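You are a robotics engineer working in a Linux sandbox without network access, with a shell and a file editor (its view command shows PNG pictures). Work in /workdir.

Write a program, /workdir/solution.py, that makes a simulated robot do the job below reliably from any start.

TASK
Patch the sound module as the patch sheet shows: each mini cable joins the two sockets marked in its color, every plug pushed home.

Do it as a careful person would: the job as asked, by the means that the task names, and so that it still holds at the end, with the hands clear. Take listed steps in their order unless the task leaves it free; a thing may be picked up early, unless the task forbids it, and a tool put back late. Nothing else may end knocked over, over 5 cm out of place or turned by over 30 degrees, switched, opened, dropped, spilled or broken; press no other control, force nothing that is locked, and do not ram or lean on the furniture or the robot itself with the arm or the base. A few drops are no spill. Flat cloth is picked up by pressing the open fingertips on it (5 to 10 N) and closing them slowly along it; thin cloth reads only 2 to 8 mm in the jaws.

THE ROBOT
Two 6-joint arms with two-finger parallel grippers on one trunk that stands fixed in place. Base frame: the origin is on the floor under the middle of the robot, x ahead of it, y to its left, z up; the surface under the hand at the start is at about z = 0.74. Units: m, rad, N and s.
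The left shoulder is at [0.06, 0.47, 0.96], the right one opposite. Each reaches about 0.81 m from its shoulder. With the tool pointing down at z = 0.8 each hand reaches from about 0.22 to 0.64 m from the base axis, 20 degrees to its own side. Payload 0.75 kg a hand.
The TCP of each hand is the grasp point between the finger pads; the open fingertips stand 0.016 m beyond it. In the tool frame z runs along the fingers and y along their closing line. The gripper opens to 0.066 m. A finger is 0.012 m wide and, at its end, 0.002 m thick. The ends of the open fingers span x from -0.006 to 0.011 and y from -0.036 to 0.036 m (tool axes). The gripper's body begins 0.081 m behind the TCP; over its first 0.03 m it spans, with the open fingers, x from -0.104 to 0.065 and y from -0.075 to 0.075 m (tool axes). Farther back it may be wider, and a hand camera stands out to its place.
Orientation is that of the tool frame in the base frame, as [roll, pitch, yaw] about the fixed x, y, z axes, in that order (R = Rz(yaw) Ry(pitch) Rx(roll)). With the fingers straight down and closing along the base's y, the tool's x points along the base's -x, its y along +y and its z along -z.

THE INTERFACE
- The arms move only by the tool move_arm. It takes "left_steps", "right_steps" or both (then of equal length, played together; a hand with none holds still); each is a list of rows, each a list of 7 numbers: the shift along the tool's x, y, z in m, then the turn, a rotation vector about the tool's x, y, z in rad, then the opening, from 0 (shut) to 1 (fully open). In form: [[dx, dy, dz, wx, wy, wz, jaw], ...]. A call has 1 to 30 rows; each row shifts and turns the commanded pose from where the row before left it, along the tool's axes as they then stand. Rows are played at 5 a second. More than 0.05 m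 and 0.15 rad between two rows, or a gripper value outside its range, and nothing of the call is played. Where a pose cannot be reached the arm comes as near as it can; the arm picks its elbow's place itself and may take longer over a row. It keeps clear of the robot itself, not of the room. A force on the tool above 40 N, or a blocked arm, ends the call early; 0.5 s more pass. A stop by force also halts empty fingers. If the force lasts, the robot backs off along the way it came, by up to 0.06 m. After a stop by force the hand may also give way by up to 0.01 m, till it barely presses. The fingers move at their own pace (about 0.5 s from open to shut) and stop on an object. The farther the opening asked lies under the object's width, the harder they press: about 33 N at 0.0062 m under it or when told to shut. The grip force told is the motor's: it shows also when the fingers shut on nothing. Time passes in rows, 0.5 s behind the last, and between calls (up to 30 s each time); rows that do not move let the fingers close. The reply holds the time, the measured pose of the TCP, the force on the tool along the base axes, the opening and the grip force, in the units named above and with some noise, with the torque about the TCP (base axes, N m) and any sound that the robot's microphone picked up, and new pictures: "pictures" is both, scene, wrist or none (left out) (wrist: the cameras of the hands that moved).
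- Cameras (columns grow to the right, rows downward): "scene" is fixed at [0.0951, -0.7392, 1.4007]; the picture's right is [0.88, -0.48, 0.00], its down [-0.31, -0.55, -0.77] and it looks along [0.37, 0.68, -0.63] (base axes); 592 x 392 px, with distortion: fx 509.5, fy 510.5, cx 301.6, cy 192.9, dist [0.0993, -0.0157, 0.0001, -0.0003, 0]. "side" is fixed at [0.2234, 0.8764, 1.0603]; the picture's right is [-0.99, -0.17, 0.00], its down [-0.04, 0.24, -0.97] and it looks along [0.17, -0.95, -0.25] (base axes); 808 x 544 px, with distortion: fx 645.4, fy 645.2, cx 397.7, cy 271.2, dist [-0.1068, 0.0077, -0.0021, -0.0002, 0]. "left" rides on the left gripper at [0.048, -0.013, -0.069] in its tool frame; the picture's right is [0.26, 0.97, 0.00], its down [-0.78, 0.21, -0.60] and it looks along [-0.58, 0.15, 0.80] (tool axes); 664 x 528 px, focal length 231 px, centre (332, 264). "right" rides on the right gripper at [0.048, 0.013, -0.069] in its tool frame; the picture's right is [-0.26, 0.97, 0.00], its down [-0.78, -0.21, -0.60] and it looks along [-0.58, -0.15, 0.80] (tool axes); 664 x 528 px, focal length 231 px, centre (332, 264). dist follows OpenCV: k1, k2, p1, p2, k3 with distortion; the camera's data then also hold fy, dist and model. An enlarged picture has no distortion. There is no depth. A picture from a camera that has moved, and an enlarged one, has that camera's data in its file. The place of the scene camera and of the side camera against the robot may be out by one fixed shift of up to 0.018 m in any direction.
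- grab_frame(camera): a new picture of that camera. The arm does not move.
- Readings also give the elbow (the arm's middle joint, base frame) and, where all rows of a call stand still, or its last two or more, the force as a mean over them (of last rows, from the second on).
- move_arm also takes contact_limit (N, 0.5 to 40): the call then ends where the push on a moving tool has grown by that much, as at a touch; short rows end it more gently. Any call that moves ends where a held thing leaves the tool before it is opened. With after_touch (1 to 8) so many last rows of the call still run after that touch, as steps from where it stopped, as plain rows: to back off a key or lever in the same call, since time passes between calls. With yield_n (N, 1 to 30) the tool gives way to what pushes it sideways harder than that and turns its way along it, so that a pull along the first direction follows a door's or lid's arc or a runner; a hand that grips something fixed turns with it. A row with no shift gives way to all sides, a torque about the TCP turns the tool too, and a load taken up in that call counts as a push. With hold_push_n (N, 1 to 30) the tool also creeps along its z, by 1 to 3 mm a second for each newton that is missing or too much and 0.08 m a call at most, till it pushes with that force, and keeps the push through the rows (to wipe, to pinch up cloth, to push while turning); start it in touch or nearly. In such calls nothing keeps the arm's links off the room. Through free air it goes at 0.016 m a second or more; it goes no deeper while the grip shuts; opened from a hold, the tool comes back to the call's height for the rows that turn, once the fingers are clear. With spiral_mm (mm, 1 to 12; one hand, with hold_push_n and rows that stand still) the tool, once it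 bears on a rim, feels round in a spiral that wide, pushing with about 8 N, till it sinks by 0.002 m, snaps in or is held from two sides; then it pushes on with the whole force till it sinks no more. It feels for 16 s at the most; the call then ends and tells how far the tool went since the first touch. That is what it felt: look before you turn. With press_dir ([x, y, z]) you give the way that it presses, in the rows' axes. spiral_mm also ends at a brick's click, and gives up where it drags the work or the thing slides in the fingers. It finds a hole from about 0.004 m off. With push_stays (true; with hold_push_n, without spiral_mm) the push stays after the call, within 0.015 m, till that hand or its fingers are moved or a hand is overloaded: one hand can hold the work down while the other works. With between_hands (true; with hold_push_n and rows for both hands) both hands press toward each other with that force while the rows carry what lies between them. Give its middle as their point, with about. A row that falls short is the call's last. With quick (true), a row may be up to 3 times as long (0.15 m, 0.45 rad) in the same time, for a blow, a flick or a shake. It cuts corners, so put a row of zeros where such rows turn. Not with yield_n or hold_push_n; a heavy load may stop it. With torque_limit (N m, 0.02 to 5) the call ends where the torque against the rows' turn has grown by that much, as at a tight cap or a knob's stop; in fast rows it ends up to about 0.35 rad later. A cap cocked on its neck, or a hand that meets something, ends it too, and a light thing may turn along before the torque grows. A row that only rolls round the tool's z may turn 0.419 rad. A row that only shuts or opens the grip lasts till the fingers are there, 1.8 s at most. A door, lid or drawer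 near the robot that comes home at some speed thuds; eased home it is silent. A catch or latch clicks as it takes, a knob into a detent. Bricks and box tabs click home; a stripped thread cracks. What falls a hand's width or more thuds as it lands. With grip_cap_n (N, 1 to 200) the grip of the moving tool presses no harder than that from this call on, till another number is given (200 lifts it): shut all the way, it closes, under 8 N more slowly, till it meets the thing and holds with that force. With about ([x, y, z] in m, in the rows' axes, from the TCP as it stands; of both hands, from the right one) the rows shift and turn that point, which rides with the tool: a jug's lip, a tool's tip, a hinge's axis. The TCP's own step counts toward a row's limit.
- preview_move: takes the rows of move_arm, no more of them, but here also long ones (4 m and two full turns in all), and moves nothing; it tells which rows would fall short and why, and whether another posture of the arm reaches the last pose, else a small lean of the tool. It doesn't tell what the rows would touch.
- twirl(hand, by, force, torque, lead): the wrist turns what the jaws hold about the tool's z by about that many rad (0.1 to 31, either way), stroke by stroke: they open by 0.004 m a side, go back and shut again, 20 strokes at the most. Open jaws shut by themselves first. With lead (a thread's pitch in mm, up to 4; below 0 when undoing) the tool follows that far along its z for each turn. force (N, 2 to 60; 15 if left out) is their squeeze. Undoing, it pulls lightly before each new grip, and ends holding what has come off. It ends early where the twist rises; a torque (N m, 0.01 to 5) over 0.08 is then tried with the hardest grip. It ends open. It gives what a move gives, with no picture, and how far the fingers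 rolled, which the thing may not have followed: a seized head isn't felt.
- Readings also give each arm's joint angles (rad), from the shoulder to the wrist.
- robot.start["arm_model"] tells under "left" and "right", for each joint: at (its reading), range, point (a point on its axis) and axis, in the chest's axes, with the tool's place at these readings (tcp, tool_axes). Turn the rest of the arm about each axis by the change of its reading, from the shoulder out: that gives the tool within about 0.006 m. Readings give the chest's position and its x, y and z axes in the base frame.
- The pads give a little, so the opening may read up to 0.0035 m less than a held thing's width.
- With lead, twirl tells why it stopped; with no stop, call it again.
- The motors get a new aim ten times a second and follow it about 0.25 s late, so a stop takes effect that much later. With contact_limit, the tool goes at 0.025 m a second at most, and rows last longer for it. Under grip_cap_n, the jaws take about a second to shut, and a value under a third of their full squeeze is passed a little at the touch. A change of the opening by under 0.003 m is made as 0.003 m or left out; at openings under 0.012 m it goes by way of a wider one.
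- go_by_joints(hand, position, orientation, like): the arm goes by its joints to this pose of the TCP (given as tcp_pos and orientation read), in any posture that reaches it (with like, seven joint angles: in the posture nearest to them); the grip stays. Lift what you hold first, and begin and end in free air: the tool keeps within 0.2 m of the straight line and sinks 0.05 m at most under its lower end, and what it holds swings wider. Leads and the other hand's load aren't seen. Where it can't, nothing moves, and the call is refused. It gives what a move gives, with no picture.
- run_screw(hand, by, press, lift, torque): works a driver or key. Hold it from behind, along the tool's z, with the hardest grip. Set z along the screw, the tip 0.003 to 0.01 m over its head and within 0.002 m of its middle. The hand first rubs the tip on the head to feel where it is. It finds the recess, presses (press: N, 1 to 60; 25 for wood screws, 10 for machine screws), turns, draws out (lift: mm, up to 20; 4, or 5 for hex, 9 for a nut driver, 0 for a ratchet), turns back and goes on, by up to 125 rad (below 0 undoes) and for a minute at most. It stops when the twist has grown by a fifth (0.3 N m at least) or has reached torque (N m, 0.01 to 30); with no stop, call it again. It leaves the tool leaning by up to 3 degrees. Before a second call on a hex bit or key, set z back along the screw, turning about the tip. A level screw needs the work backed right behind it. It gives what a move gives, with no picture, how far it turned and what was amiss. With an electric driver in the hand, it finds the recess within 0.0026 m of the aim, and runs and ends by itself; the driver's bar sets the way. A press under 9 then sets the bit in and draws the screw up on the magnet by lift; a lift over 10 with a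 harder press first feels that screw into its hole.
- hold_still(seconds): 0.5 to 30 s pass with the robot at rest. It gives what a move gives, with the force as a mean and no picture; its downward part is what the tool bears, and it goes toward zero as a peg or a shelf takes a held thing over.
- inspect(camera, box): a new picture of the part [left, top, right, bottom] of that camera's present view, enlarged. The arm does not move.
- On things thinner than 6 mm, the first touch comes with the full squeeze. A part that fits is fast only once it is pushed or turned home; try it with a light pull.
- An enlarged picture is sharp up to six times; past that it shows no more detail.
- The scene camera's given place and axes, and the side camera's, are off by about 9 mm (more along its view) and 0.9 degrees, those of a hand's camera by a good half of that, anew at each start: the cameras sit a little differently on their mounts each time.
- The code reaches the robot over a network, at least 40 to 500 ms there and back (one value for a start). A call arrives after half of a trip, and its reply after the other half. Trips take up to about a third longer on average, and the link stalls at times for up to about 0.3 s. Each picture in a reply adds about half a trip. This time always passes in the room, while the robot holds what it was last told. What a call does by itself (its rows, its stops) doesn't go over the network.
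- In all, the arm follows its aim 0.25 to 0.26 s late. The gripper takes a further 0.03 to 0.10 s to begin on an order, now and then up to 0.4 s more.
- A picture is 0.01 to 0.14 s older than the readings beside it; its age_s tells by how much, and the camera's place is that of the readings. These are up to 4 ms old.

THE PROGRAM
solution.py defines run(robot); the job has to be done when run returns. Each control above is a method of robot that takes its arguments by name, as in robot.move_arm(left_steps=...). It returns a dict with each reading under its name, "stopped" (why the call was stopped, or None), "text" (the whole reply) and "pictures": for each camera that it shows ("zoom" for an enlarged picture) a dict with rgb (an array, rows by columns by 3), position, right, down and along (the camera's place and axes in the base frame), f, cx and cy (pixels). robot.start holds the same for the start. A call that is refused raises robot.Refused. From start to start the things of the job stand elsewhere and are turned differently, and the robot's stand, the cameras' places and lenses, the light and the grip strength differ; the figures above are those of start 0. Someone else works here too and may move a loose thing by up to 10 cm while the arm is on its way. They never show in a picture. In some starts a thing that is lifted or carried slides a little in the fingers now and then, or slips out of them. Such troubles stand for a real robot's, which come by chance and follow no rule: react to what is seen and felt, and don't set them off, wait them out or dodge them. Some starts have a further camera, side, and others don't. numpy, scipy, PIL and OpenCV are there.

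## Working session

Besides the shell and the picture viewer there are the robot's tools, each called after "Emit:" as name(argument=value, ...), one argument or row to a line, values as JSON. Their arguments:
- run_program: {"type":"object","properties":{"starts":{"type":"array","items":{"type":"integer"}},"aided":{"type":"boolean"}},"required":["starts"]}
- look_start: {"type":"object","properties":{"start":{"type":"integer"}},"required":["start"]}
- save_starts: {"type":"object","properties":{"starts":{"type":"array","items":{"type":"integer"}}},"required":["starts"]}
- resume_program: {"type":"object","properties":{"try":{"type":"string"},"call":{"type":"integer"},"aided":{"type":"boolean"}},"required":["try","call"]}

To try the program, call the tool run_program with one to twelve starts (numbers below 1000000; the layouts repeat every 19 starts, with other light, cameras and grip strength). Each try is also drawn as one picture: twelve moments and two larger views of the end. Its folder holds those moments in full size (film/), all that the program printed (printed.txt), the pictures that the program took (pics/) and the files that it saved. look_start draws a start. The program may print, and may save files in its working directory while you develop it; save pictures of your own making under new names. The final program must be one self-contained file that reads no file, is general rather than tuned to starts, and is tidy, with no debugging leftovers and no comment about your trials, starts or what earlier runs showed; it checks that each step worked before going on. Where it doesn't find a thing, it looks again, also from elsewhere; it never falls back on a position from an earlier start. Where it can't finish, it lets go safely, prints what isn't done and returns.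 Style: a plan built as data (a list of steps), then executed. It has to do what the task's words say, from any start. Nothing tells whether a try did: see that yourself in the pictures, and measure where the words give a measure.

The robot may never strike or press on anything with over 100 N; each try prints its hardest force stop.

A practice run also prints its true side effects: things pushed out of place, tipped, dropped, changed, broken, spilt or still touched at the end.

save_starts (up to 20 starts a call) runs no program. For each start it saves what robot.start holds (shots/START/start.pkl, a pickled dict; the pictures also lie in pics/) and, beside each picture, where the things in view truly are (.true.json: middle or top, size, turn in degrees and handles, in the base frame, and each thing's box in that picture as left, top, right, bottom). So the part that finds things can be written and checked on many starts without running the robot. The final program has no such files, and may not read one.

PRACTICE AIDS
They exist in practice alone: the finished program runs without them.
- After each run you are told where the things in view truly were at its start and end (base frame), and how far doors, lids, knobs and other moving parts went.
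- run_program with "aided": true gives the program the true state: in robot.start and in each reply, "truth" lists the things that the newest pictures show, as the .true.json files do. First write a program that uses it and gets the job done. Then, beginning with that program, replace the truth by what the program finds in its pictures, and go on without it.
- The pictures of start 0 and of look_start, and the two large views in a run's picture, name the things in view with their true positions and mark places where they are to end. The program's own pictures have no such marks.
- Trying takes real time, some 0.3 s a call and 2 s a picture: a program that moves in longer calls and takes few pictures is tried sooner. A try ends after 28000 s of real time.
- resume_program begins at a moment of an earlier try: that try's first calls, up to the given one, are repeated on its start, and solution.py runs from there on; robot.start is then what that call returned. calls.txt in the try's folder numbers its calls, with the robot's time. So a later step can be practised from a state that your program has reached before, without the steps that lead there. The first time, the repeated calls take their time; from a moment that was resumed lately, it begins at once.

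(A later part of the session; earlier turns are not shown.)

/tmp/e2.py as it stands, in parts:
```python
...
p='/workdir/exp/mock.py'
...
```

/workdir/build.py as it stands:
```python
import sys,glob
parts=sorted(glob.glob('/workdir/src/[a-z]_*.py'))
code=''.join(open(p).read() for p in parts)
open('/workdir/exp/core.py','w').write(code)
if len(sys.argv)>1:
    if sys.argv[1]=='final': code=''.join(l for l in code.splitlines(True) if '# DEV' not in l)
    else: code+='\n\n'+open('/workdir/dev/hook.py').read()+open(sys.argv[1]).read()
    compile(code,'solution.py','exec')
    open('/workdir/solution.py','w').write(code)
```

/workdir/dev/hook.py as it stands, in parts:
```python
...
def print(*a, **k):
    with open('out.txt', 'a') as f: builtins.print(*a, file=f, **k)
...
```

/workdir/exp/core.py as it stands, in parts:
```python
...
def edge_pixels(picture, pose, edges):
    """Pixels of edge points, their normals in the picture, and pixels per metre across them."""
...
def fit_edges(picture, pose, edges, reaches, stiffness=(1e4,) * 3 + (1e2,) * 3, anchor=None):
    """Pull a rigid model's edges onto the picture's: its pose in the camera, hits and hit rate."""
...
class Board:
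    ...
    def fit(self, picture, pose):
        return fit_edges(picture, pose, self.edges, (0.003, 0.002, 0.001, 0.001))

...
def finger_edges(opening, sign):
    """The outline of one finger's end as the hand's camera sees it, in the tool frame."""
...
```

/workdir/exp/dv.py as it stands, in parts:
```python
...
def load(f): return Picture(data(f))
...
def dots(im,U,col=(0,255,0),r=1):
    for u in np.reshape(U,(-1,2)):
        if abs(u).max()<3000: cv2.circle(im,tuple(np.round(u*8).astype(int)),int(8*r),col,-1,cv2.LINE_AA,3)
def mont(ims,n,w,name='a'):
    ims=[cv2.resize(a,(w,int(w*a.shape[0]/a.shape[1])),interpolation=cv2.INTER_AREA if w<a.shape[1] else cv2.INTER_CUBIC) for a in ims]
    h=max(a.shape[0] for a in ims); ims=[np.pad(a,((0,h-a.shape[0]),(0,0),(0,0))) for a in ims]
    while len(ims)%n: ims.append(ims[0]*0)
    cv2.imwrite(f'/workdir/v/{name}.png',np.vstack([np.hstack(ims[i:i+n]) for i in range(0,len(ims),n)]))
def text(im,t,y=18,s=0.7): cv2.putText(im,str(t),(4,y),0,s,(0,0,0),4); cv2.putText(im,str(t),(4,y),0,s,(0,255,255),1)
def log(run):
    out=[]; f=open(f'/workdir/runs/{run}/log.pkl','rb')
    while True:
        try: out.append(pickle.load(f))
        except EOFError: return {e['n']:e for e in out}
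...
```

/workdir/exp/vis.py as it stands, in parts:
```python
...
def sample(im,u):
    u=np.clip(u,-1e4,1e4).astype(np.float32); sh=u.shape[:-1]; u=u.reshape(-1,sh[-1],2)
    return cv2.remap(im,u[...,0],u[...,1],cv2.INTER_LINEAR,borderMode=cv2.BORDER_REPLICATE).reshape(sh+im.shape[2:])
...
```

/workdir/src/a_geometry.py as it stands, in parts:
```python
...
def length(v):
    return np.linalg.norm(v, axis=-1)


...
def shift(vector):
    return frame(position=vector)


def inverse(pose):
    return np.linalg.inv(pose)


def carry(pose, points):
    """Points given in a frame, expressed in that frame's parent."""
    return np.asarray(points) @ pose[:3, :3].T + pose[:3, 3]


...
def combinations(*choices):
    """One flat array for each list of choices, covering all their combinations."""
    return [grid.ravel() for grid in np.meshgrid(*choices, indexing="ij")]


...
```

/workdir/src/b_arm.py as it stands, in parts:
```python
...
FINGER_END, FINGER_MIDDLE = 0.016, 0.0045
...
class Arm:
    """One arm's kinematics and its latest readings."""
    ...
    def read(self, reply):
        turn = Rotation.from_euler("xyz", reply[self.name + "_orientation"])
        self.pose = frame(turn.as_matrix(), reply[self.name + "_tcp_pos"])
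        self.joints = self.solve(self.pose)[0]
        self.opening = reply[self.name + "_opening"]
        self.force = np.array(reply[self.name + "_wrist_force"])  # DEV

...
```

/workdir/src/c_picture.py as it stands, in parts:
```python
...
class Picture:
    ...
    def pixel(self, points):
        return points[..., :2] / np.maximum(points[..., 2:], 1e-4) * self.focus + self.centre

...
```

```bash
cd /workdir; sed -n 1,215p src/j_socket.py
```

```text
# ---------------------------------------------------------------- plugging in

End = collections.namedtuple("End", "arm socket hold cost")
# The pin's tip hovers over the panel; depths at which it is in the mouth, surely inside, at the spring, and home.
HOVER, IN_MOUTH, INSIDE, AT_SPRING, HOME = 0.009, 0.0008, 0.004, 0.008, 0.0137
OVERLOOK = shift((-0.055, 0, 0.08))
# How far beyond the hole to aim, try after try: a picture tells distances least well.
AIMS = np.array([-0.3, -0.3, -1.5, 0.9, -0.3, -2.7, 2.1]) / 1000
# Once the tip has landed, row by row: the further depth that is asked, and a wiggle of the hand's roll.
WIGGLE = np.transpose([np.linspace(0, 0.004, 9), 0.05 * np.sin(np.arange(9) * np.pi / 2)])
# Points of the room that a plug's barrel will take up over its socket, and how many of them make a cable that is in the way.
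BARREL_ROOM = np.array([(x, y, z) for x in range(-6, 7) for y in range(-6, 7) for z in range(2, 15) if np.hypot(x, y) < 6.2]) / 1000
IN_THE_WAY = 100


def stations(seats):
    """Where a hand passes that plugs in: at its seat, over it, and on its way back."""
    return np.array([seats, OVERLOOK @ seats, retracted(seats, 0.03), shift(0.07 * Z) @ retracted(seats, 0.03)])


def bareness(picture, panel, socket):
    """How much of the place of a socket's plug is in plain view and shows neither a plug nor a cable."""
    barrel = carry(panel, PANEL.dot(socket) + BARREL_ROOM / 2 + 0.008 * Z)
    pixels = picture.pixel(carry(inverse(picture.pose), barrel))
    return np.mean(picture.shows(pixels) & picture.clear(pixels) & ~covered(picture, barrel, COLOURS))


class Patching:
    """Puts a cable's pins into their sockets and pushes them home, while the other hand minds the other end."""

    def __init__(self, rig, handling):
        self.rig, self.handling, self.world, self.arms = rig, handling, rig.world, rig.arms
        self.order = ()
        self.looked_over = None  # the sockets that were full when the patch was last looked over
        self.panel_seen = {}  # for each arm, the panel's pose as its camera last saw it

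    # ---- which hand, which socket

    def seats(self, arm, socket, held, standing=None):
        """Tool poses that have a held plug home in a socket, and their costs; other plugs are standing in some sockets."""
        headings = np.arange(-110, 111, 5) * DEG
        poses = upright(held, self.world.socket(socket), PIN, headings)
        joints, margins = arm.solve(stations(poses))
        standing = set(self.world.entered if standing is None else standing) - {socket}
        gaps = self.world.gaps(arm, joints, 0.02, self.world.boxes(standing)).min(0)
        # A push is commanded well below the seat, and the robot refuses commands near its own body.
        gaps = np.c_[gaps, self.world.gaps(arm, arm.solve(shift(-0.06 * Z) @ poses)[0], 0.02, BODY)]
        sights = np.linspace((poses @ arm.mount)[:, :2, 3], self.world.socket(socket)[:2], 20)
        hidden = sum((1 - length(sights - self.world.socket(other)[:2]).min(0) / 0.018).clip(0) for other in standing)
        return poses, (2 * crowding(gaps, 0.025).sum(1) + 3 * cramp((margins.min(0) + 0.05) / 1.75) + 4 * hidden
                       + 0.5 * (headings - joints[0, :, 0]) ** 2 + 0.3 * headings ** 2)

    def end(self, arm, socket, standing=None):
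        """A cable's end for one hand and one socket, with the best hold and that hold's cost."""
        return min((End(arm, socket, hold, self.seats(arm, socket, hold.plug(), standing)[1].min()) for hold in INSERTS),
                   key=lambda end: end.cost + 6 * end.hold.angle)

    def share_out(self, sockets, standing=None):
        """A cable's two ends: the left socket goes to the left hand."""
        return [self.end(arm, socket, standing) for arm, socket in zip(self.arms, sorted(sockets, key=lambda socket: socket[::-1]))]

    def open_ends(self, colour):
        """The ends of a cable that are not yet home; a last one stays with the hand that holds it."""
        ends = [end for end in self.share_out(self.world.wiring[colour]) if end.socket not in self.world.seated]
        holders = [arm for arm in self.rig.holders() if arm.grip.colour == colour]
        if len(ends) == 1 and holders and ends[0].socket not in self.world.entered:
            return [self.end(holders[0], ends[0].socket)]
        return ends

    def choose_order(self):
        """Sort the cables from left to right and from the back, unless another order leaves the hands much more room."""
        wiring = self.world.wiring
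        plain = sorted(wiring, key=lambda colour: max((column, -row) for row, column in wiring[colour]))

        @functools.cache
        def cost(colour, earlier):
            ends = self.share_out(wiring[colour], [socket for other in earlier for socket in wiring[other]])
            return sum(end.cost ** 2 for end in ends) + 4 * (colour != plain[len(earlier)])

        self.order = min(itertools.permutations(plain),
                         key=lambda order: sum(cost(colour, frozenset(order[:k])) for k, colour in enumerate(order)))
        print('   order', self.order)  # DEV

    def ready(self, end):
        """Whether a hand holds its plug so that it can put it into its socket; less will do once the other plug is home."""
        arm, grip = end.arm, end.arm.grip
        if not grip:
            return False
        leeway = LEEWAY if self.world.seated.intersection(self.world.wiring[grip.colour]) else 1
        cost = self.seats(arm, end.socket, grip.plug @ shift((PIN - AT_SPRING) * Z))[1].min()
        return grip.misfit(arm.side) < leeway and cost < leeway * (end.cost + 8)

    def take_ends(self, colour):
        """Pass the held cable between the hands till both are ready."""
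        for _ in range(4):
            if all(map(self.ready, self.open_ends(colour))):
                self.handling.spread()
                for arm in self.arms:
                    self.handling.see_grip(arm)
            unready = [end for end in self.open_ends(colour) if not self.ready(end)]
            if not unready:
                return
            end = min(unready, key=lambda end: (bool(end.arm.grip), end.arm.pose[2, 3]))
            self.handling.take_hanging(end.arm, end.hold)
        raise Trouble("the plugs sit badly in the hands")

    def pick_last(self, colour):
        """Pick up the loose plug of a cable whose other plug is home."""
        (end,) = self.open_ends(colour)
        self.handling.pick(colour, lambda arm: min(self.end(arm, end.socket).cost, 8))
        if not self.ready(*self.open_ends(colour)):
            raise Trouble(f"the last {colour} plug sits badly in the hand")

    # ---- over the socket

    def seat_costs(self, end, standing=None):
        """Poses in which an end is nearly home as its hand holds it, or is to hold it, and their costs."""
        arm, (poses, costs) = end.arm, self.seats(end.arm, end.socket, end.hold.plug(), standing)
        if not arm.grip:
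            return poses, costs
        held = arm.grip.plug @ shift(max(0, PIN + 0.002 - clearance(arm.grip.plug, arm.side)) * Z)
        poses, held_costs = self.seats(arm, end.socket, held, standing)
        return poses, held_costs + (0 if arm.grip.firm(arm.side) else costs.clip(0, 20) / 2)

    def leaning(self, arm, socket, offsets, costs, further):
        """Joints that hold a plug at an offset from a socket, leaning away from the robot, so that the slack falls there."""
        which, headings, leans = combinations(np.arange(len(offsets)), np.arange(-90, 91, 15) * DEG, np.array([35, 25, 15, 0]) * DEG)
        turns = rotation(arm.side * level(offsets[which]) * leans[:, None])
        poses = frame(turns, self.world.socket(socket) + offsets[which]) @ upright(arm.grip.plug, np.zeros(3), PLUG_MIDDLE, headings)
        costs = costs[which] - 3 * leans + (headings + arm.side * 40 * DEG) ** 2
        return self.rig.cheapest(arm, poses, costs, "its place over the module", further=further)

    def waiting(self, arm, end, postures):
        """Joints that keep the cable's other end beside a hand that passes through these postures to plug its end in."""
        bearings, rises = combinations(np.arange(60, 121, 15) * DEG, np.array([0.1, 0.125, 0.15]))
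        offsets = about(Z, arm.side * bearings)[..., 0] * np.sqrt((CABLE_REACH - 0.015) ** 2 - rises[:, None] ** 2) + np.outer(rises + 0.02, Z)
        return self.leaning(arm, end.socket, offsets, abs(bearings - 85 * DEG) + 10 * rises,
                            lambda joints: 8 * crowding(gap_between((arm, end.arm), (joints, postures[:, None])).min(0), 0.06))

    def hover(self, end, sibling):
        """Bring a hand over its socket and find the panel; sibling is the socket for the cable's other end."""
        arm, other = end.arm, self.rig.other(end.arm)
        poses, costs = self.seat_costs(end)
        if costs.min() == np.inf:
            raise Trouble(f"the {arm.name} hand cannot reach its socket")
        postures = arm.solve(stations(poses[(costs + self.rig.whim * self.rig.chance.normal(size=len(costs))).argmin()]))[0]
        print('   hover', costs.min().round(2), postures[0].round(2))  # DEV
        arm.jaw = 0 if arm.grip else NARROW / FULL_OPENING
        goals = {arm: postures[1], other: self.waiting(other, end, postures) if other.grip else other.home}
        if arm.grip and sibling in self.world.seated:
            offset = self.world.socket(end.socket) - self.world.socket(sibling) + 0.095 * Z
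            over = self.leaning(arm, sibling, offset[None], np.zeros(1), lambda joints: abs(joints - postures[1]).max(1))
            self.rig.route({arm: over, other: goals.pop(other)})
        self.rig.route(goals)
        self.see_panel(arm, end.socket)

    def find_panel(self, picture, spread):
        """The panel's pose in the camera, or None; the plugs that are home help to tell the columns apart."""
        marks = [(PANEL.dot(seated) + 0.014 * Z, self.world.entered[seated]) for seated in self.world.seated]
        guesses = frame(about(X, np.array([0, 4, -4]) * DEG)) @ inverse(picture.pose) @ self.world.panel
        sightings = (PANEL.find(picture, guess, spread, marks) for guess in guesses)
        return next((seen for seen in sightings if seen is not None), None)

    def see_panel(self, arm, socket):
        """Find the panel afresh in a wide picture, if need be from farther back; notices when the module has been moved."""
        for spread in (0.05, 0.15):
            picture = self.rig.look(arm, self.world.socket(socket) + 0.02 * Z, 0.3 + spread)
            seen = self.find_panel(picture, spread)
            if seen is not None:
                self.panel_seen[arm] = picture.pose @ seen
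                print('   panel', ((self.panel_seen[arm] - self.world.panel)[:3, 3] * 1e3).round(1), PANEL.last[1], round(PANEL.last[2], 2))  # DEV
                if length(carry(self.panel_seen[arm], PANEL.dot(socket)) - self.world.socket(socket)) < 0.04:
                    return
                self.world.place_panel([levelled(picture.pose, seen)])
                raise Trouble("the module has moved")
            print('   panel not seen')  # DEV
            self.rig.withdraw(arm, 0.05)
        raise Trouble("the panel was not seen")

    def at_socket(self, arm, socket):
        """The tool's pose relative to a socket, as the panel was last seen."""
        return inverse(self.panel_seen[arm] @ shift(PANEL.dot(socket))) @ arm.pose

    def see_socket(self, arm, socket, held):
        """A close picture of a socket and of a plug that is held so; the panel is found in it afresh."""
        target = (carry(self.panel_seen[arm], PANEL.dot(socket)) + carry(arm.pose, on_axis(held, 0.005))) / 2
        for size, spread in ((0.14, 0.015), (0.3, 0.02)):
            picture = self.rig.look(arm, target, size)
            seen = PANEL.find(picture, inverse(picture.pose) @ self.panel_seen[arm], spread)
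            if seen is not None:
                self.panel_seen[arm] = picture.pose @ seen
                return picture
        raise Trouble("the panel was lost from sight")

    def pin(self, arm, socket):
        """The held plug's frame relative to its socket, as both were last seen."""
        return self.at_socket(arm, socket) @ arm.grip.plug

    def see_pin(self, arm, socket):
        """Measure the socket and the grip anew while the pin's tip is in the open; gives the picture."""
        picture = self.see_socket(arm, socket, arm.grip.plug)
        if not fit_grip(arm, picture):
            fit_grip(arm, self.handling.look_at_grip(arm))
        p = self.pin(arm, socket); print('   pin', (p[:3, 3] * 1e3).round(1), np.degrees(p[:2, 2]).round(1), PANEL.last[1], round(PANEL.last[2], 2), arm.force, len(arm.grip.ranges))  # DEV
        return picture

    def see_standing(self, arm, socket, colour, held, expected):
        """How deep the plug that should stand in a socket is in it, by the line of sight to its rim.

        It is 0 if the socket shows no plug, and as expected if cables hide the plug's outline.
        """
        picture = self.see_socket(arm, socket, held)
        camera = self.at_socket(arm, socket) @ arm.mount
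```

```bash
cd /workdir; sed -n 216,430p src/j_socket.py; cat src/k_job.py src/l_run.py; cat dev/hook.py dev/d1.py
```

```text
        ranges = np.array([0.002 * X, 0.002 * Y, 0.008 * Z, 0.15 * X, 0.15 * Y]) @ camera[:3, :3]
        plug, merit = fit_plug(picture, picture.likeness(colour), inverse(camera) @ plug_frame(np.zeros(3), -Z, AT_SPRING), ranges, False)
        plug, eye = camera @ plug, camera[:3, 3]
        sight = near_rim(plug, eye) - eye
        depth = PIN - eye[2] - sight[2] * (length(eye[:2]) - BARREL_RADIUS) / length(sight[:2])
        print('   standing', round(merit, 2), (plug[:3, 3] * 1e3).round(1), np.degrees(plug[:2, 2]).round(1), 'rim', round(depth * 1e3, 1), 'held', ((self.at_socket(arm, socket) @ held)[:3, 3] * 1e3).round(1), arm.force)  # DEV
        if merit > 0.65 and length(on_axis(plug, PIN)[:2]) < 0.006 and length(plug[:2, 2]) < 20 * DEG:
            return depth
        print('   unsure', bareness(picture, self.panel_seen[arm], socket).round(2), expected)  # DEV
        return expected if bareness(picture, self.panel_seen[arm], socket) < 0.6 else 0

    def bring(self, arm, socket, held, height):
        """Move the hand so that a plug which is held so stands square, with its tip at a height over the socket."""
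        plug, way = arm.pose @ held, height * Z - (self.at_socket(arm, socket) @ held)[:3, 3]
        turn = frame(aligning(plug[:3, 2], -self.panel_seen[arm][:3, 2]), plug[:3, 3] + self.world.panel[:3, :3] @ way)
        self.rig.straight(arm, turn @ shift(-plug[:3, 3]) @ arm.pose, pace=0.4)
        self.panel_seen[arm] = shift((self.world.panel - self.panel_seen[arm])[:3, :3] @ way) @ self.panel_seen[arm]

    def line_up(self, arm, socket):
        """By sight, bring the pin's tip a little over the socket with the plug square to the panel.

        Gives those points of the barrel's room at which the first two pictures show one and the same other cable.
        """
        colours, crossings = sorted(set(self.world.entered.values()) - {arm.grip.colour}), []
        for height in (0.03, HOVER, HOVER, HOVER):
            self.bring(arm, socket, arm.grip.plug, height)
            picture, room = self.see_pin(arm, socket), carry(self.panel_seen[arm], PANEL.dot(socket) + BARREL_ROOM)
            crossings.append(np.reshape([covered(picture, room, [colour]) for colour in colours], (-1, len(room))) > 0)
            if arm.grip.misfit(arm.side) > LEEWAY:
                self.handling.see_grip(arm)
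            if arm.grip.misfit(arm.side) > LEEWAY:
                raise Trouble(f"the {arm.grip.colour} plug has shifted in the {arm.name} hand")
            pin = self.pin(arm, socket)
            if len(crossings) > 1 and length(pin[:3, 3] - HOVER * Z) < 0.005 and length(pin[:2, 2]) < 2.5 * DEG:
                break
        print('   crossing', (crossings[0] & crossings[1]).any(0).sum())  # DEV
        return BARREL_ROOM[(crossings[0] & crossings[1]).any(0)]

    def clear_mouth(self, arm, socket):
        """Line up over the socket. A loop of another cable that would get pinched under the plug is swept aside with the pin."""
        for height in (0.004, 0.0025):
            crossing = self.line_up(arm, socket)
            if len(crossing) < IN_THE_WAY:
                return
            # The points fill a plane of sight; the cable is pushed square to that, on the side where it meets the panel.
            normal = np.linalg.eigh(np.cov(crossing.T))[1][:, 0]
            way = level(normal) * np.copysign(1, normal @ (crossing.mean(0) - 0.002 * Z))
            print('   sweep', (crossing.mean(0) * 1e3).round(1), way.round(2), level((self.at_socket(arm, socket) @ arm.mount)[:3, 3]).round(2))  # DEV
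            tips = np.outer((-0.008, -0.008, 0.008, 0.025, 0.025, 0.025), way) + np.outer((HOVER, height, height, height, height, 0.02), Z)
            poses = shift((tips - self.pin(arm, socket)[:3, 3]) @ self.world.panel[:3, :3].T) @ arm.pose
            self.rig.press(arm, np.repeat(poses, 2, 0), np.zeros(2 * len(poses)))
            self.see_pin(arm, socket)
        self.line_up(arm, socket)

    # ---- into the socket

    def steering(self, arm):
        """Joint turns that move the pin's tip.

        First for a metre along each of the panel's axes, by the shoulder and the wrist; then for a metre down by
        the shoulder alone, and how far that takes the tip aside. The other joints rest, and so add no play.
        """
        tip, rear = ((arm.slopes(point) @ self.world.panel[:3, :3]).T for point in on_axis(arm.grip.plug, np.array([0, 0.003])))
        down = SHOULDER / -tip[2, 1]
        return np.linalg.pinv(np.vstack([tip * (SHOULDER + WRIST), (rear - tip) * WRIST]))[:, :3], down, tip @ down + Z

    def peck(self, arm, socket, aim, further):
        """Aim the tip with the wrist, land it with the shoulder alone, further down than seems needed, and wiggle it in."""
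        for left in range(6, -1, -1):
            way = aim - self.pin(arm, socket)[:3, 3]
            steer, down, drift = self.steering(arm)
            turns = steer @ way
            height, miss = min(-way[2], turns[1] / down[1]), length((way + drift * way[2])[:2])
            print('      aim', ((way + drift * way[2])[:2] * 1e3).round(1), round(height * 1e3, 1), (turns * 1e3).round(1), arm.looseness[1].round(2))  # DEV
            if not left or (miss < 0.0008 and height > 0.0035):
                break
            if height > 0.0035:
                self.rig.nudge(arm, np.outer((0.5, 1), turns * WRIST))
            else:  # up, and a little down again to take up the shoulder's play
                self.rig.nudge(arm, np.outer(height - HOVER - np.array([0.002, 0.002, 0]), down))
            self.see_pin(arm, socket)
        landing = down * (further - way[2])
        self.rig.nudge(arm, np.vstack([0.6 * landing, landing + WIGGLE @ (steer @ -Z, np.eye(6)[5])]), free=False)

    def drive(self, arm, socket, depth, force):
        """Push the pin toward a depth in its socket, with the fingers centred over that; tells whether it snapped in."""
        pin = self.pin(arm, socket)
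        way = np.r_[-0.7 * on_axis(pin, 0.03)[:2].clip(-0.004, 0.004), min(0, -depth - pin[2, 3])]
        poses = shift(np.outer((0.4, 0.8, 1, 1, 1, 1, 1), self.world.panel[:3, :3] @ way)) @ arm.pose
        reply = self.rig.press(arm, poses, force * np.array([0.25, 0.6, 1, 1, 1, 0.5, 0]))
        print('   drive', force, "snap" in reply["text"], (way * 1e3).round(1), arm.force)  # DEV
        return "snap" in reply["text"]

    def enter(self, end):
        """Get the pin into its socket, as far as it goes freely. Once it is hidden, the grip that was seen before counts."""
        arm, socket, grip = end.arm, end.socket, end.arm.grip
        error, further, grip.landed = np.zeros(3), 0.0015, False
        self.clear_mouth(arm, socket)
        for beyond in AIMS:
            sight = self.at_socket(arm, socket)[:3, :3] @ (grip.plug - arm.mount)[:3, 3]
            print('    try', beyond * 1e3, (error * 1e3).round(1), round(further * 1e3, 1))  # DEV
            self.peck(arm, socket, beyond * level(sight) + error, further)
            grip.landed = True
            depth, pin = self.see_standing(arm, socket, grip.colour, grip.plug, INSIDE), self.pin(arm, socket)
            if pin[2, 3] > -IN_MOUTH:
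                # The tip rests on the panel, so its seen height shows how far its distance is misjudged; or it fell short.
                error = 0.7 * min(pin[2, 3], IN_MOUTH) * sight / sight[2]
                further = np.clip(further + pin[2, 3] - IN_MOUTH, 0.0015, 0.0075)
            elif length(pin[:2, 3]) < 0.0035 and (pin[2, 3] > -1.1 * INSIDE or length(on_axis(pin, 0.03)[:2]) > 0.0015):
                self.drive(arm, socket, AT_SPRING, 5)
                depth, pin = self.see_standing(arm, socket, grip.colour, grip.plug, INSIDE), self.pin(arm, socket)
            if pin[2, 3] < -INSIDE and length(pin[:2, 3]) < 0.0045 and depth > INSIDE / 2:
                self.world.entered[socket], grip.socket = grip.colour, socket
                self.world.panel[:2, 3] += (carry(arm.pose, grip.plug[:3, 3]) - self.world.socket(socket))[:2] / 2
                return
            if length(pin[:2, 2]) > 5 * DEG or length(pin[:2, 3]) > 0.009 or pin[2, 3] < -INSIDE / 2:
                self.rig.straight(arm, shift(0.012 * Z) @ arm.pose, pace=0.3)
                self.line_up(arm, socket)
        grip.failures += 1
        grip.forget_sightings()
        raise Trouble(f"the {grip.colour} plug did not find its socket")

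    def take_standing(self, end):
        """Grip a plug that stands in its socket."""
        arm, socket, held = end.arm, end.socket, end.hold.plug()
        colour, short = self.world.entered[socket], shift(0.022 * Z) @ held
        self.bring(arm, socket, short, -AT_SPRING)
        depth = self.see_standing(arm, socket, colour, short, AT_SPRING)
        if depth <= 0:
            self.world.forget(socket)
            raise Trouble(f"the {colour} plug no longer stands in its socket")
        for _ in range(4):
            self.bring(arm, socket, held, -depth)
            self.see_socket(arm, socket, held)
            plug = inverse(self.at_socket(arm, socket)) @ plug_frame(np.zeros(3), -Z, depth)
            print('   regrip', ((on_axis(plug, 0.03) - on_axis(held, 0.03)) * 1e3).round(1))  # DEV
            if length(on_axis(plug, 0.03) - on_axis(held, 0.03)) < 0.0025:
                break
        self.handling.shut(arm, colour, end.hold)
        arm.grip.plug, arm.grip.socket = plug, socket

    def pull(self, arm):
        """Pull the held plug straight up, and relax where it has got to."""
        self.rig.press(arm, shift(np.outer(np.linspace(0.002, 0.008, 6), Z)) @ arm.pose, -24 * np.array([0.3, 0.6, 0.8, 1, 1, 1]))
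        self.rig.set_jaw(arm, 0)
        print('   pulled', arm.force)  # DEV

    def push_home(self, end):
        """Push the entered plug till it snaps in, and let go of it.

        One that is held too flat or jams is gripped anew; one that keeps jamming has a cable under it and is pulled out.
        """
        arm, socket = end.arm, end.socket
        colour = self.world.entered[socket]
        if arm.grip and not arm.grip.firm(arm.side):
            if self.pin(arm, socket)[2, 3] > 0.001 - AT_SPRING:
                self.drive(arm, socket, AT_SPRING, 5)
            self.handling.let_go(arm)
        for force in (30, 34, 37, None):
            if not arm.grip:
                self.take_standing(end)
            snapped = self.drive(arm, socket, PIN, force) if force else self.pull(arm)
            expected = min(-self.pin(arm, socket)[2, 3], HOME - 0.002)
            depth = PIN if snapped else self.see_standing(arm, socket, colour, arm.grip.plug, expected)
            if depth < INSIDE / 2:
                arm.grip.socket = None
                self.world.forget(socket)
                raise Trouble(f"the {colour} plug has left its socket")
            if depth > HOME:
                self.world.seated.add(socket)
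                self.see_standing(arm, socket, colour, arm.grip.plug, PIN)  # DEV
                self.handling.let_go(arm)
                self.rig.withdraw(arm, 0.03)
                return self.rig.straight(arm, shift(0.07 * Z) @ arm.pose)
            if depth > 1.5 * INSIDE:
                self.handling.let_go(arm)
        raise Trouble(f"the {colour} plug did not go home")

    def plug_in(self, colour):
        """Plug in one more end of a cable: one that is under way, or else the more awkward one."""
        sockets = self.world.wiring[colour]

        def urgency(end):
            misfit = end.arm.grip.misfit(end.arm.side) if end.arm.grip else 0
            return end.socket in self.world.entered, self.seat_costs(end, [*self.world.entered, *sockets])[1].min() + 4 * misfit

        end = max(self.open_ends(colour), key=urgency)
        if not (end.arm.grip and end.arm.grip.socket):
            self.hover(end, sockets[1 - sockets.index(end.socket)])
        if end.socket not in self.world.entered:
            self.enter(end)
        self.push_home(end)

    def look_over(self):
        """Look at the patch with both hands: a socket that both see bare has lost its plug again."""
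        self.rig.route({arm: arm.home for arm in self.arms})
        bare = set(self.world.seated)
        for arm in self.arms:
            picture = self.rig.look(arm, self.world.panel[:3, 3], 0.36)
            seen = self.find_panel(picture, 0.05)
            print('   over', seen is not None and [float(bareness(picture, picture.pose @ seen, s).round(2)) for s in sorted(self.world.seated)], PANEL.last[1:])  # DEV
            bare = {socket for socket in bare if seen is not None and bareness(picture, picture.pose @ seen, socket) > 0.9}
        for socket in bare:
            self.world.forget(socket)
        self.looked_over = set(self.world.seated)


# -------------------------------------------------------------------- the job

Step = collections.namedtuple("Step", "subject action arguments", defaults=[()])
PATIENCE, TIME_LIMIT = 12, 1400


class Job:
    """Builds the plan from the present state of things, and anew after every trouble."""

    def __init__(self, robot):
        self.world = World()
        self.rig = Rig(robot, self.world)
        self.arms = self.rig.arms
        self.survey = Survey(self.rig)
        self.handling = Handling(self.rig, self.survey)
        self.patching = Patching(self.rig, self.handling)
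        self.troubles = collections.Counter()

    def cable_steps(self, colour):
        """The steps that are left for one cable."""
        handling, patching = self.handling, self.patching
        ends = patching.open_ends(colour)
        loose = [end for end in ends if end.socket not in self.world.entered]
        held = any(arm.grip.colour == colour for arm in self.rig.holders())
        steps = [Step(colour, patching.plug_in, [colour])] * (len(ends) - len(loose))
        if len(loose) == 2:
            if not held:
                steps += [Step(colour, handling.pick_up, [colour])]
            if not (held and all(map(patching.ready, loose))):
                steps += [Step(colour, patching.take_ends, [colour])]
        elif loose and not (held and patching.ready(*loose)):
            steps += [Step(colour, handling.put_down)] * held + [Step(colour, patching.pick_last, [colour])]
        return steps + [Step(colour, patching.plug_in, [colour])] * len(loose)

    def plan(self):
        """The steps that are left; what has given too much trouble is left out."""
        if not self.patching.order:
            steps = [Step("survey", action) for action in
                     (self.survey.find_module, self.survey.read_sheet, self.survey.find_cables, self.patching.choose_order)]
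        else:
            steps = [step for colour in self.patching.order for step in self.cable_steps(colour)]
            steps += [Step("check", self.patching.look_over)] * (self.patching.looked_over != self.world.seated)
        return [step for step in steps if self.troubles[step.subject] < PATIENCE and self.rig.time < TIME_LIMIT]

    def recover(self, subject, trouble):
        """Get the hands clear of whatever went wrong, and see what they still hold; now and then, begin the cable anew."""
        if isinstance(trouble, HeldUp) and [arm.grip.socket for arm in self.rig.holders()] == [None, None]:
            # The cable between the hands has caught on one of them.
            self.handling.let_go(min(self.arms, key=lambda arm: arm.pose[2, 3]))
        for arm in self.arms:
            low = arm.pose[2, 3] < PANEL_Z + 0.07
            if arm.grip and not arm.grip.socket:
                if low:
                    self.rig.straight(arm, shift(0.04 * Z) @ arm.pose, pace=0.35)
                self.rig.set_jaw(arm, 0, grip_cap_n=200)
                self.handling.see_grip(arm)
            elif not arm.grip and (low or arm.jaw == 0 or self.rig.other(arm).grip):
                self.rig.set_jaw(arm, max(NARROW, arm.opening), grip_cap_n=200)
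                self.rig.withdraw(arm, 0.06)
        count = self.troubles[subject]
        if count >= PATIENCE or (count % 4 == 0 and subject not in self.world.entered.values()):
            self.handling.put_down()

    def perform(self, steps):
        """Carry steps out till one goes wrong."""
        for step in steps:
            self.rig.whim = 0.3 * min(self.troubles[step.subject], 4)
            try:
                step.action(*step.arguments)
            except (Trouble, self.rig.robot.Refused) as trouble:
                print(f"{step.subject}: {trouble}")
                self.troubles[step.subject] += 1
                for _ in range(3):
                    with contextlib.suppress(Trouble, self.rig.robot.Refused):
                        return self.recover(step.subject, trouble)
                return

    def finish(self):
        """Let go of everything, park the hands and tell what is not done."""
        self.perform([Step("parking", self.handling.put_down)])
        for arm in self.arms:
            arm.grip, arm.jaw = None, 1.0
        self.perform([Step("parking", self.rig.route, ({arm: arm.home for arm in self.arms},))])
        if not self.world.wiring:
            print("Not done: the module and its patch sheet could not be made out.")
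        for colour, sockets in self.world.wiring.items():
            if not all(socket in self.world.seated for socket in sockets):
                print(f"Not done: the {colour} cable is not patched.")


def run(robot):
    job = Job(robot)
    while plan := job.plan():
        job.perform(plan)
    job.finish()
import pickle, traceback, time, sys, os
np.set_printoptions(precision=4, suppress=True, linewidth=190)
import builtins
def print(*a, **k):
    with open('out.txt', 'a') as f: builtins.print(*a, file=f, **k)
def snapshot(job):
    return dict(world=dict(vars(job.world)), lying=dict(job.survey.lying), order=job.patching.order, panel_seen={a.name: v for a, v in job.patching.panel_seen.items()}, dropped=dict(job.rig.dropped),
                arms=[{k: (dict(vars(v)) if k == 'grip' and v else v) for k, v in vars(a).items() if k != 'lens'} for a in job.arms])
LIMIT = 1150
class Spy:
    def __init__(s, robot, n=0, start=None):
        s.r, s.n, s.job, s.start, s.Refused, s.t, s.cpu = robot, n, None, start or robot.start, robot.Refused, 0, 0
        pickle.dump(s.start, open('start.pkl', 'wb'))
    def __getattr__(s, name):
        def f(**kw):
            s.n += 1
            if s.t > LIMIT: raise TimeoutError('dev limit')
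            r = getattr(s.r, name)(**kw)
            if 'time' in r: s.t = r['time']
            if s.job:
                pickle.dump(dict(n=s.n, t=s.t, name=name, kw=kw, text=r['text'], truth=r.get('truth'), **snapshot(s.job)), open('log.pkl', 'ab'))
            if 'heard' in r['text']: print('   HEARD', s.n, r['text'][r['text'].index('heard'):][:60].split('\n')[0])
            if 'out of reach' in r['text']: print('   SHORT', s.n, r['text'][r['text'].index('out of reach'):][45:150].split('\n')[0])
            if r.get('stopped'): print('   STOPPED', s.n, r['stopped'][:200])
            return r
        return f
def traced(obj, spy, names):
    for name in names:
        def wrap(f, name=name):
            def g(*a, **k):
                print(f'[{spy.n} t={spy.t:.0f} cpu={time.process_time():.0f} w={time.strftime("%H:%M:%S")}] {name}', *[(x.arm.name, x.socket, round(float(x.hold.angle) / DEG)) if isinstance(x, End) else getattr(x, 'name', x) for x in a[:1] if isinstance(x, (str, End, Arm))])
                if name == 'pick' and spy.job.world.seated: spy.grab_frame(camera='scene')
                return f(*a, **k)
            return g
        if hasattr(obj, name): setattr(obj, name, wrap(getattr(obj, name)))
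STEPS = ['take_standing', 'pick', 'swivel', 'lift', 'take_hanging', 'hover', 'spread', 'enter', 'push_home', 'recover', 'finish', 'put_down', 'look_over', 'part']
def spied(spy):
    job = spy.job = Job(spy)
    for o in (job, job.handling, job.patching): traced(o, spy, STEPS)
    return job
def fresh(robot): return spied(Spy(robot))
def resumed(robot, run, n):
    d = '/workdir/runs/' + run + '/'
    job = spied(Spy(robot, n, pickle.load(open(d + 'start.pkl', 'rb'))))
    f = open(d + 'log.pkl', 'rb'); out = open('log.pkl', 'ab')
    while True:
        try: e = pickle.load(f)
        except EOFError: break
        if e['n'] > n: break
        pickle.dump(e, out)
    out.close()
    vars(job.world).update(e['world']); job.survey.lying = e['lying']; job.patching.order = e['order']; job.patching.panel_seen = {a: e['panel_seen'][a.name] for a in job.arms if a.name in (e['panel_seen'] or {})}
    for a, v in zip(job.arms, e['arms']):
        vars(a).update(v)
        if a.grip: g = Grip(None, None); vars(g).update(a.grip); a.grip = g
        if 'left_tcp_pos' in robot.start: a.read(robot.start)
    return job
def tb(): print(''.join(traceback.format_exception(sys.exc_info()[1], limit=-4))[-1200:])
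def run(robot):
    job = fresh(robot)
    try:
        while (plan := job.plan()) and job.troubles.total() < 14:
            job.perform(plan)
        job.finish()
    except Exception: tb()
```

```bash
cd /workdir; cat exp/t90.py; echo ------; cat exp/t91.py; echo -----; cat exp/dv.py; cat exp/ed.py; ls runs | tr '\n' ' '; ls shots | tr '\n' ' '
```

```text
import sys, glob, pickle
sys.path.insert(0,'exp')
from core import *
np.set_printoptions(precision=1, suppress=True, linewidth=190)
import re
for d in sorted(glob.glob('runs/03[0-3]_start*')):
    try:
        f=open(d+'/log.pkl','rb')
    except Exception: continue
    for _ in range(8): e=pickle.load(f)
    st=pickle.load(open(d+'/start.pkl','rb'))
    out=[]
    for a in e['arms']:
        given=Arm(a['name'],st).mount
        m=a['mount']
        # fingertip middle in true camera vs given
        tip=np.array([FINGER_MIDDLE,0,FINGER_END])
        dlt=carry(given@inverse(m),tip)-tip
        out.append(f"{a['name'][0]} pos{(m-given)[:3,3]*1e3} rot{np.degrees(rotation_vector(m@inverse(given)))} tip{dlt*1e3}")
    print(d[5:],*out)
------
from dv import *
np.set_printoptions(precision=1, suppress=True, linewidth=190)
A=[]
for d in sorted(glob.glob('runs/03[0-3]_start*')):
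    f=open(d+'/log.pkl','rb')
    for _ in range(8): e=pickle.load(f)
    st=pickle.load(open(d+'/start.pkl','rb'))
    for a in e['arms']:
        given=Arm(a['name'],st).mount
        A.append((inverse(given)@a['mount'])[:3,3]*1e3)
A=np.array(A); print(A.mean(0),A.std(0)); print(np.sort(A[:,2])); print(np.sort(A[:,1])); print(np.sort(A[:,0]))
ims=[]
for run,name in (('033_start55','left'),('033_start55','right'),('033_start48','left'),('033_start54','left')):
    st=pickle.load(open(f'runs/{run}/start.pkl','rb')); L=log(run); a=[a for a in L[8]['arms'] if a['name']==name][0]
    arm=Arm(name,st); p=arm.lens
    edges = np.vstack([finger_edges(arm.opening, sign) for sign in (-1, 1)])
    U=p.pixel(carry(inverse(a['mount']),edges[:,:3]))
    x0,y0=200,200; S=4
    im=cv2.resize(p.rgb[y0:y0+200,x0:x0+290,::-1],None,fx=S,fy=S,interpolation=cv2.INTER_CUBIC)
    dots(im,(U-(x0,y0)+0.5)*S-0.5,(0,255,0),1.5); text(im,run+name); ims.append(im)
mont(ims,2,900)
-----
import sys; sys.path.insert(0,'/workdir/exp')
from core import *; import json,glob,pickle,time
np.set_printoptions(precision=4, suppress=True, linewidth=170)
def data(f):
    d=json.load(open(f[:-4]+'.json')); d['rgb']=cv2.imread(f)[:,:,::-1].copy(); return d
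def load(f): return Picture(data(f))
def pics(run): return [f for f in sorted(glob.glob(f'/workdir/runs/{run}/pics/*.png')) if '/000_' not in f]
def dots(im,U,col=(0,255,0),r=1):
    for u in np.reshape(U,(-1,2)):
        if abs(u).max()<3000: cv2.circle(im,tuple(np.round(u*8).astype(int)),int(8*r),col,-1,cv2.LINE_AA,3)
def mont(ims,n,w,name='a'):
    ims=[cv2.resize(a,(w,int(w*a.shape[0]/a.shape[1])),interpolation=cv2.INTER_AREA if w<a.shape[1] else cv2.INTER_CUBIC) for a in ims]
    h=max(a.shape[0] for a in ims); ims=[np.pad(a,((0,h-a.shape[0]),(0,0),(0,0))) for a in ims]
    while len(ims)%n: ims.append(ims[0]*0)
    cv2.imwrite(f'/workdir/v/{name}.png',np.vstack([np.hstack(ims[i:i+n]) for i in range(0,len(ims),n)]))
def text(im,t,y=18,s=0.7): cv2.putText(im,str(t),(4,y),0,s,(0,0,0),4); cv2.putText(im,str(t),(4,y),0,s,(0,255,255),1)
def log(run):
    out=[]; f=open(f'/workdir/runs/{run}/log.pkl','rb')
    while True:
        try: out.append(pickle.load(f))
        except EOFError: return {e['n']:e for e in out}
def drawplug(im,p,plug,col=(0,255,0),r=1.5):
    dots(im,p.pixel(plug_outline(plug)[0]),col,r); dots(im,p.pixel(plug[:3,3]),(255,255,0),2)
class O: pass
def shots(run):
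    """(n, entry, file) for each picture call of a run"""
    L=log(run); own=[e for n,e in sorted(L.items()) if e['name'] in('inspect','grab_frame')]; F=pics(run)
    return [(e['n'],e,f) for e,f in zip(own[::-1],F[::-1])][::-1]
def seen(e,f):
    a=O(); vars(a).update([a for a in e['arms'] if a['name']==e['kw']['camera']][0]); p=load(f); p.pose=a.pose@a.mount
    if a.grip: g=O(); vars(g).update(a.grip); a.grip=g
    for sign in [-a.side] if a.grip else [-1,1]: p.hide(carry(inverse(a.mount),finger_corners(a.opening,sign)))
    return a,p
def ang(g): return np.degrees(np.arctan2(g[:2,2],g[2,2])).round(1)
def shots(run):
    L=log(run); own=[e for n,e in sorted(L.items()) if e['name'] in('inspect','grab_frame')]; F=[f for f in pics(run)]
    return [(e['n'],e,f) for e,f in zip(own[::-1],F[::-1])][::-1]
def path(p): return p if '/' in p else f'/workdir/src/{p}.py'
def sub(p,a,b,n=1):
    p=path(p); s=open(p).read(); assert s.count(a)>=1,(p,a); open(p,'w').write(s.replace(a,b) if n==0 else s.replace(a,b,n))
def between(p,a,b,new):
    p=path(p); s=open(p).read(); i=s.index(a); j=s.index(b,i) if b else len(s); open(p,'w').write(s[:i]+new+s[j:])
003_start0 004_start0 005_start0 006_start0 007_start0 008_start1 008_start2 009_start0 010_start0 011_start0 011_start1 011_start2 011_start3 011_start4 011_start5 011_start6 011_start7 011_start8 011_start9 012_start0 013_start0 014_start0 015_start0 016_start0 017_start0 018_start0 019_start0 020_start0 020_start1 020_start2 021_start0 021_start1 021_start2 022_start0 022_start1 022_start9 023_start0 023_start1 023_start2 023_start3 024_start0 024_start1 024_start2 024_start3 025_start0 025_start1 025_start2 025_start3 026_start0 026_start1 026_start2 026_start3 027_start3 028_start0 028_start1 028_start10 028_start11 028_start12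 028_start17 028_start18 028_start2 028_start3 028_start5 028_start7 028_start9 029_start12 029_start13 029_start14 029_start15 029_start16 029_start17 029_start18 029_start19 029_start20 029_start21 029_start22 029_start23 030_start24 030_start25 030_start26 030_start27 030_start28 030_start29 030_start30 030_start31 030_start32 030_start33 030_start34 030_start35 031_start36 031_start37 031_start38 031_start39 031_start40 031_start41 031_start42 031_start43 031_start44 031_start45 031_start46 031_start47 032_start1000 032_start1001 032_start1002 032_start1003 032_start1004 032_start1005 032_start1006 032_start1007 032_start1008 032_start1009 032_start1010 032_start1029 033_start48 033_start49 033_start50 033_start51 033_start52 033_start53 033_start54 033_start55 033_start56 033_start57 033_start58 033_start60 0 1 10 11 12 13 14 15 16 17 18 2 3 4 5 6 7 8 9 
```

```bash
cd /workdir; python3 build.py >/dev/null; cat > exp/t97.py <<'E'
from dv import *
np.set_printoptions(precision=1, suppress=True, linewidth=190)
def fm(pictures, mount, opening):
    edges = np.vstack([finger_edges(opening, sign) for sign in (-1, 1)])
    tool = inverse(mount)
    across = 2.5 * edge_pixels(pictures[0], tool, edges)[1]
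    tries = np.transpose(combinations(*[np.linspace(-1, 1, 27)] * 3))
    shifts = tries * (0.013, 0.013, 0.022)
    pixels = pictures[0].pixel(carry(tool, edges[:, :3]) + shifts[:, None])
    rises = [(sample(picture.level, pixels + across) - sample(picture.level, pixels - across)) / np.median(picture.level) for picture in pictures]
    sc = np.clip(rises, -0.1, 0.5).mean((0, 2)) - 0.03 * length(tries) ** 2
    k = sc.argmax()
    far = length((shifts - shifts[k]) * (1, 1, 0.6)) > 0.004
    best = shift(shifts[k]) @ tool
    pose, _, rate = max((fit_edges(picture, best, edges, (0.0012, 0.001, 0.001), (1e4,) * 3 + (5e3,) * 3, tool)
                         for picture in pictures), key=lambda fit: fit[2])
    return inverse(pose), rate, sc[k], sc[far].max(), shifts[k]
R=[]
for d in sorted(glob.glob('runs/029_start*')+glob.glob('runs/03[0-3]_start*')):
    f=open(d+'/log.pkl','rb')
    for _ in range(8): e=pickle.load(f)
    st=pickle.load(open(d+'/start.pkl','rb'))
    for a in e['arms']:
        arm=Arm(a['name'],st)
        m,rate,s,s2,sh=fm([arm.lens],arm.mount,arm.opening)
        tip=np.array([FINGER_MIDDLE,0,FINGER_END])
        dlt=(carry(inverse(m),tip)-carry(inverse(a['mount']),tip))*1e3
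        R.append((rate,s,s2,length(dlt)))
        if length(dlt)>1 or rate<0.8 or s-s2<0.08: print(d[5:],a['name'],dlt,round(rate,2),round(s,2),round(s2,2),sh*1e3)
R=np.array(R); np.set_printoptions(precision=2); print(len(R), np.percentile(R,[0,5,50,95,100],axis=0))
E
time python3 exp/t97.py
```

```text
029_start14 left [ 0.1  0.1 -0.2] 0.78 0.4 0.4 [ 2.  -1.   3.4]
030_start26 right [ 0.  -0.2  0.2] 0.82 0.37 0.31 [ 1.  -2.   5.1]
030_start27 left [-0.   0.1 -0.1] 0.95 0.44 0.37 [  2.  -10.    3.4]
030_start29 left [ 2.9 -1.8  7.9] 0.98 0.47 0.37 [-1.  -1.  -1.7]
030_start31 left [ 0.  -0.   0.1] 0.81 0.41 0.33 [  2.   -1.  -10.2]
030_start32 left [ 3.  -1.7  7.4] 0.98 0.49 0.4 [2. 1. 0.]
030_start33 right [ 0.4 -0.7  2. ] 0.75 0.5 0.37 [-1.   0.  -1.7]
031_start41 left [-0.5  0.3 -1.5] 0.74 0.37 0.34 [2.  3.  8.5]
031_start44 right [-0.1 -0.   0. ] 0.69 0.4 0.31 [-4.  3.  0.]
032_start1006 left [-0. -0.  0.] 1.0 0.5 0.42 [-1.  -2.  -1.7]
032_start1009 left [-0. -0.  0.] 0.93 0.44 0.38 [-7.  2.  0.]
033_start49 left [ 0.  0. -0.] 0.93 0.48 0.4 [ 2.  -1.   1.7]
033_start55 left [ 2.1 -1.1  6.4] 0.93 0.41 0.35 [-1.   9.  20.3]
033_start60 left [-0.4  0.2 -0.8] 0.9 0.4 0.36 [ 4.   1.  10.2]
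033_start60 right [ 0.   0.1 -0.1] 0.64 0.39 0.28 [ -1.    2.  -10.2]
120 [[0.64 0.37 0.28 0.  ]
 [0.82 0.41 0.31 0.01]
 [0.96 0.49 0.36 0.05]
 [1.   0.5  0.4  0.67]
 [1.   0.5  0.42 8.6 ]]
real	0m13.521s
user	0m12.024s
sys	0m2.380s
```

```bash
cd /workdir; cat > exp/t98.py <<'E'
import re
exec(open('exp/t97.py').read().split('R=[]')[0])
ims=[]
for run,name in (('033_start55','left'),('030_start29','left'),('029_start14','left'),('031_start41','left'),('033_start60','left'),('033_start60','right')):
    st=pickle.load(open(f'runs/{run}/start.pkl','rb')); L=log(run); a=[a for a in L[8]['arms'] if a['name']==name][0]
    arm=Arm(name,st); p=arm.lens
    m=fm([p],arm.mount,arm.opening)[0]
    edges = np.vstack([finger_edges(arm.opening, sign) for sign in (-1, 1)])
    x0,y0=200,200; S=4
    im=cv2.resize(p.rgb[y0:y0+200,x0:x0+290,::-1],None,fx=S,fy=S,interpolation=cv2.INTER_CUBIC)
    for mm,c in ((a['mount'],(0,0,255)),(m,(0,255,0))):
        U=p.pixel(carry(inverse(mm),edges[:,:3]))
        dots(im,(U-(x0,y0)+0.5)*S-0.5,c,2)
    text(im,run+name); ims.append(im)
mont(ims,2,900)
E
python3 exp/t98.py
```

```text
(no output)
```

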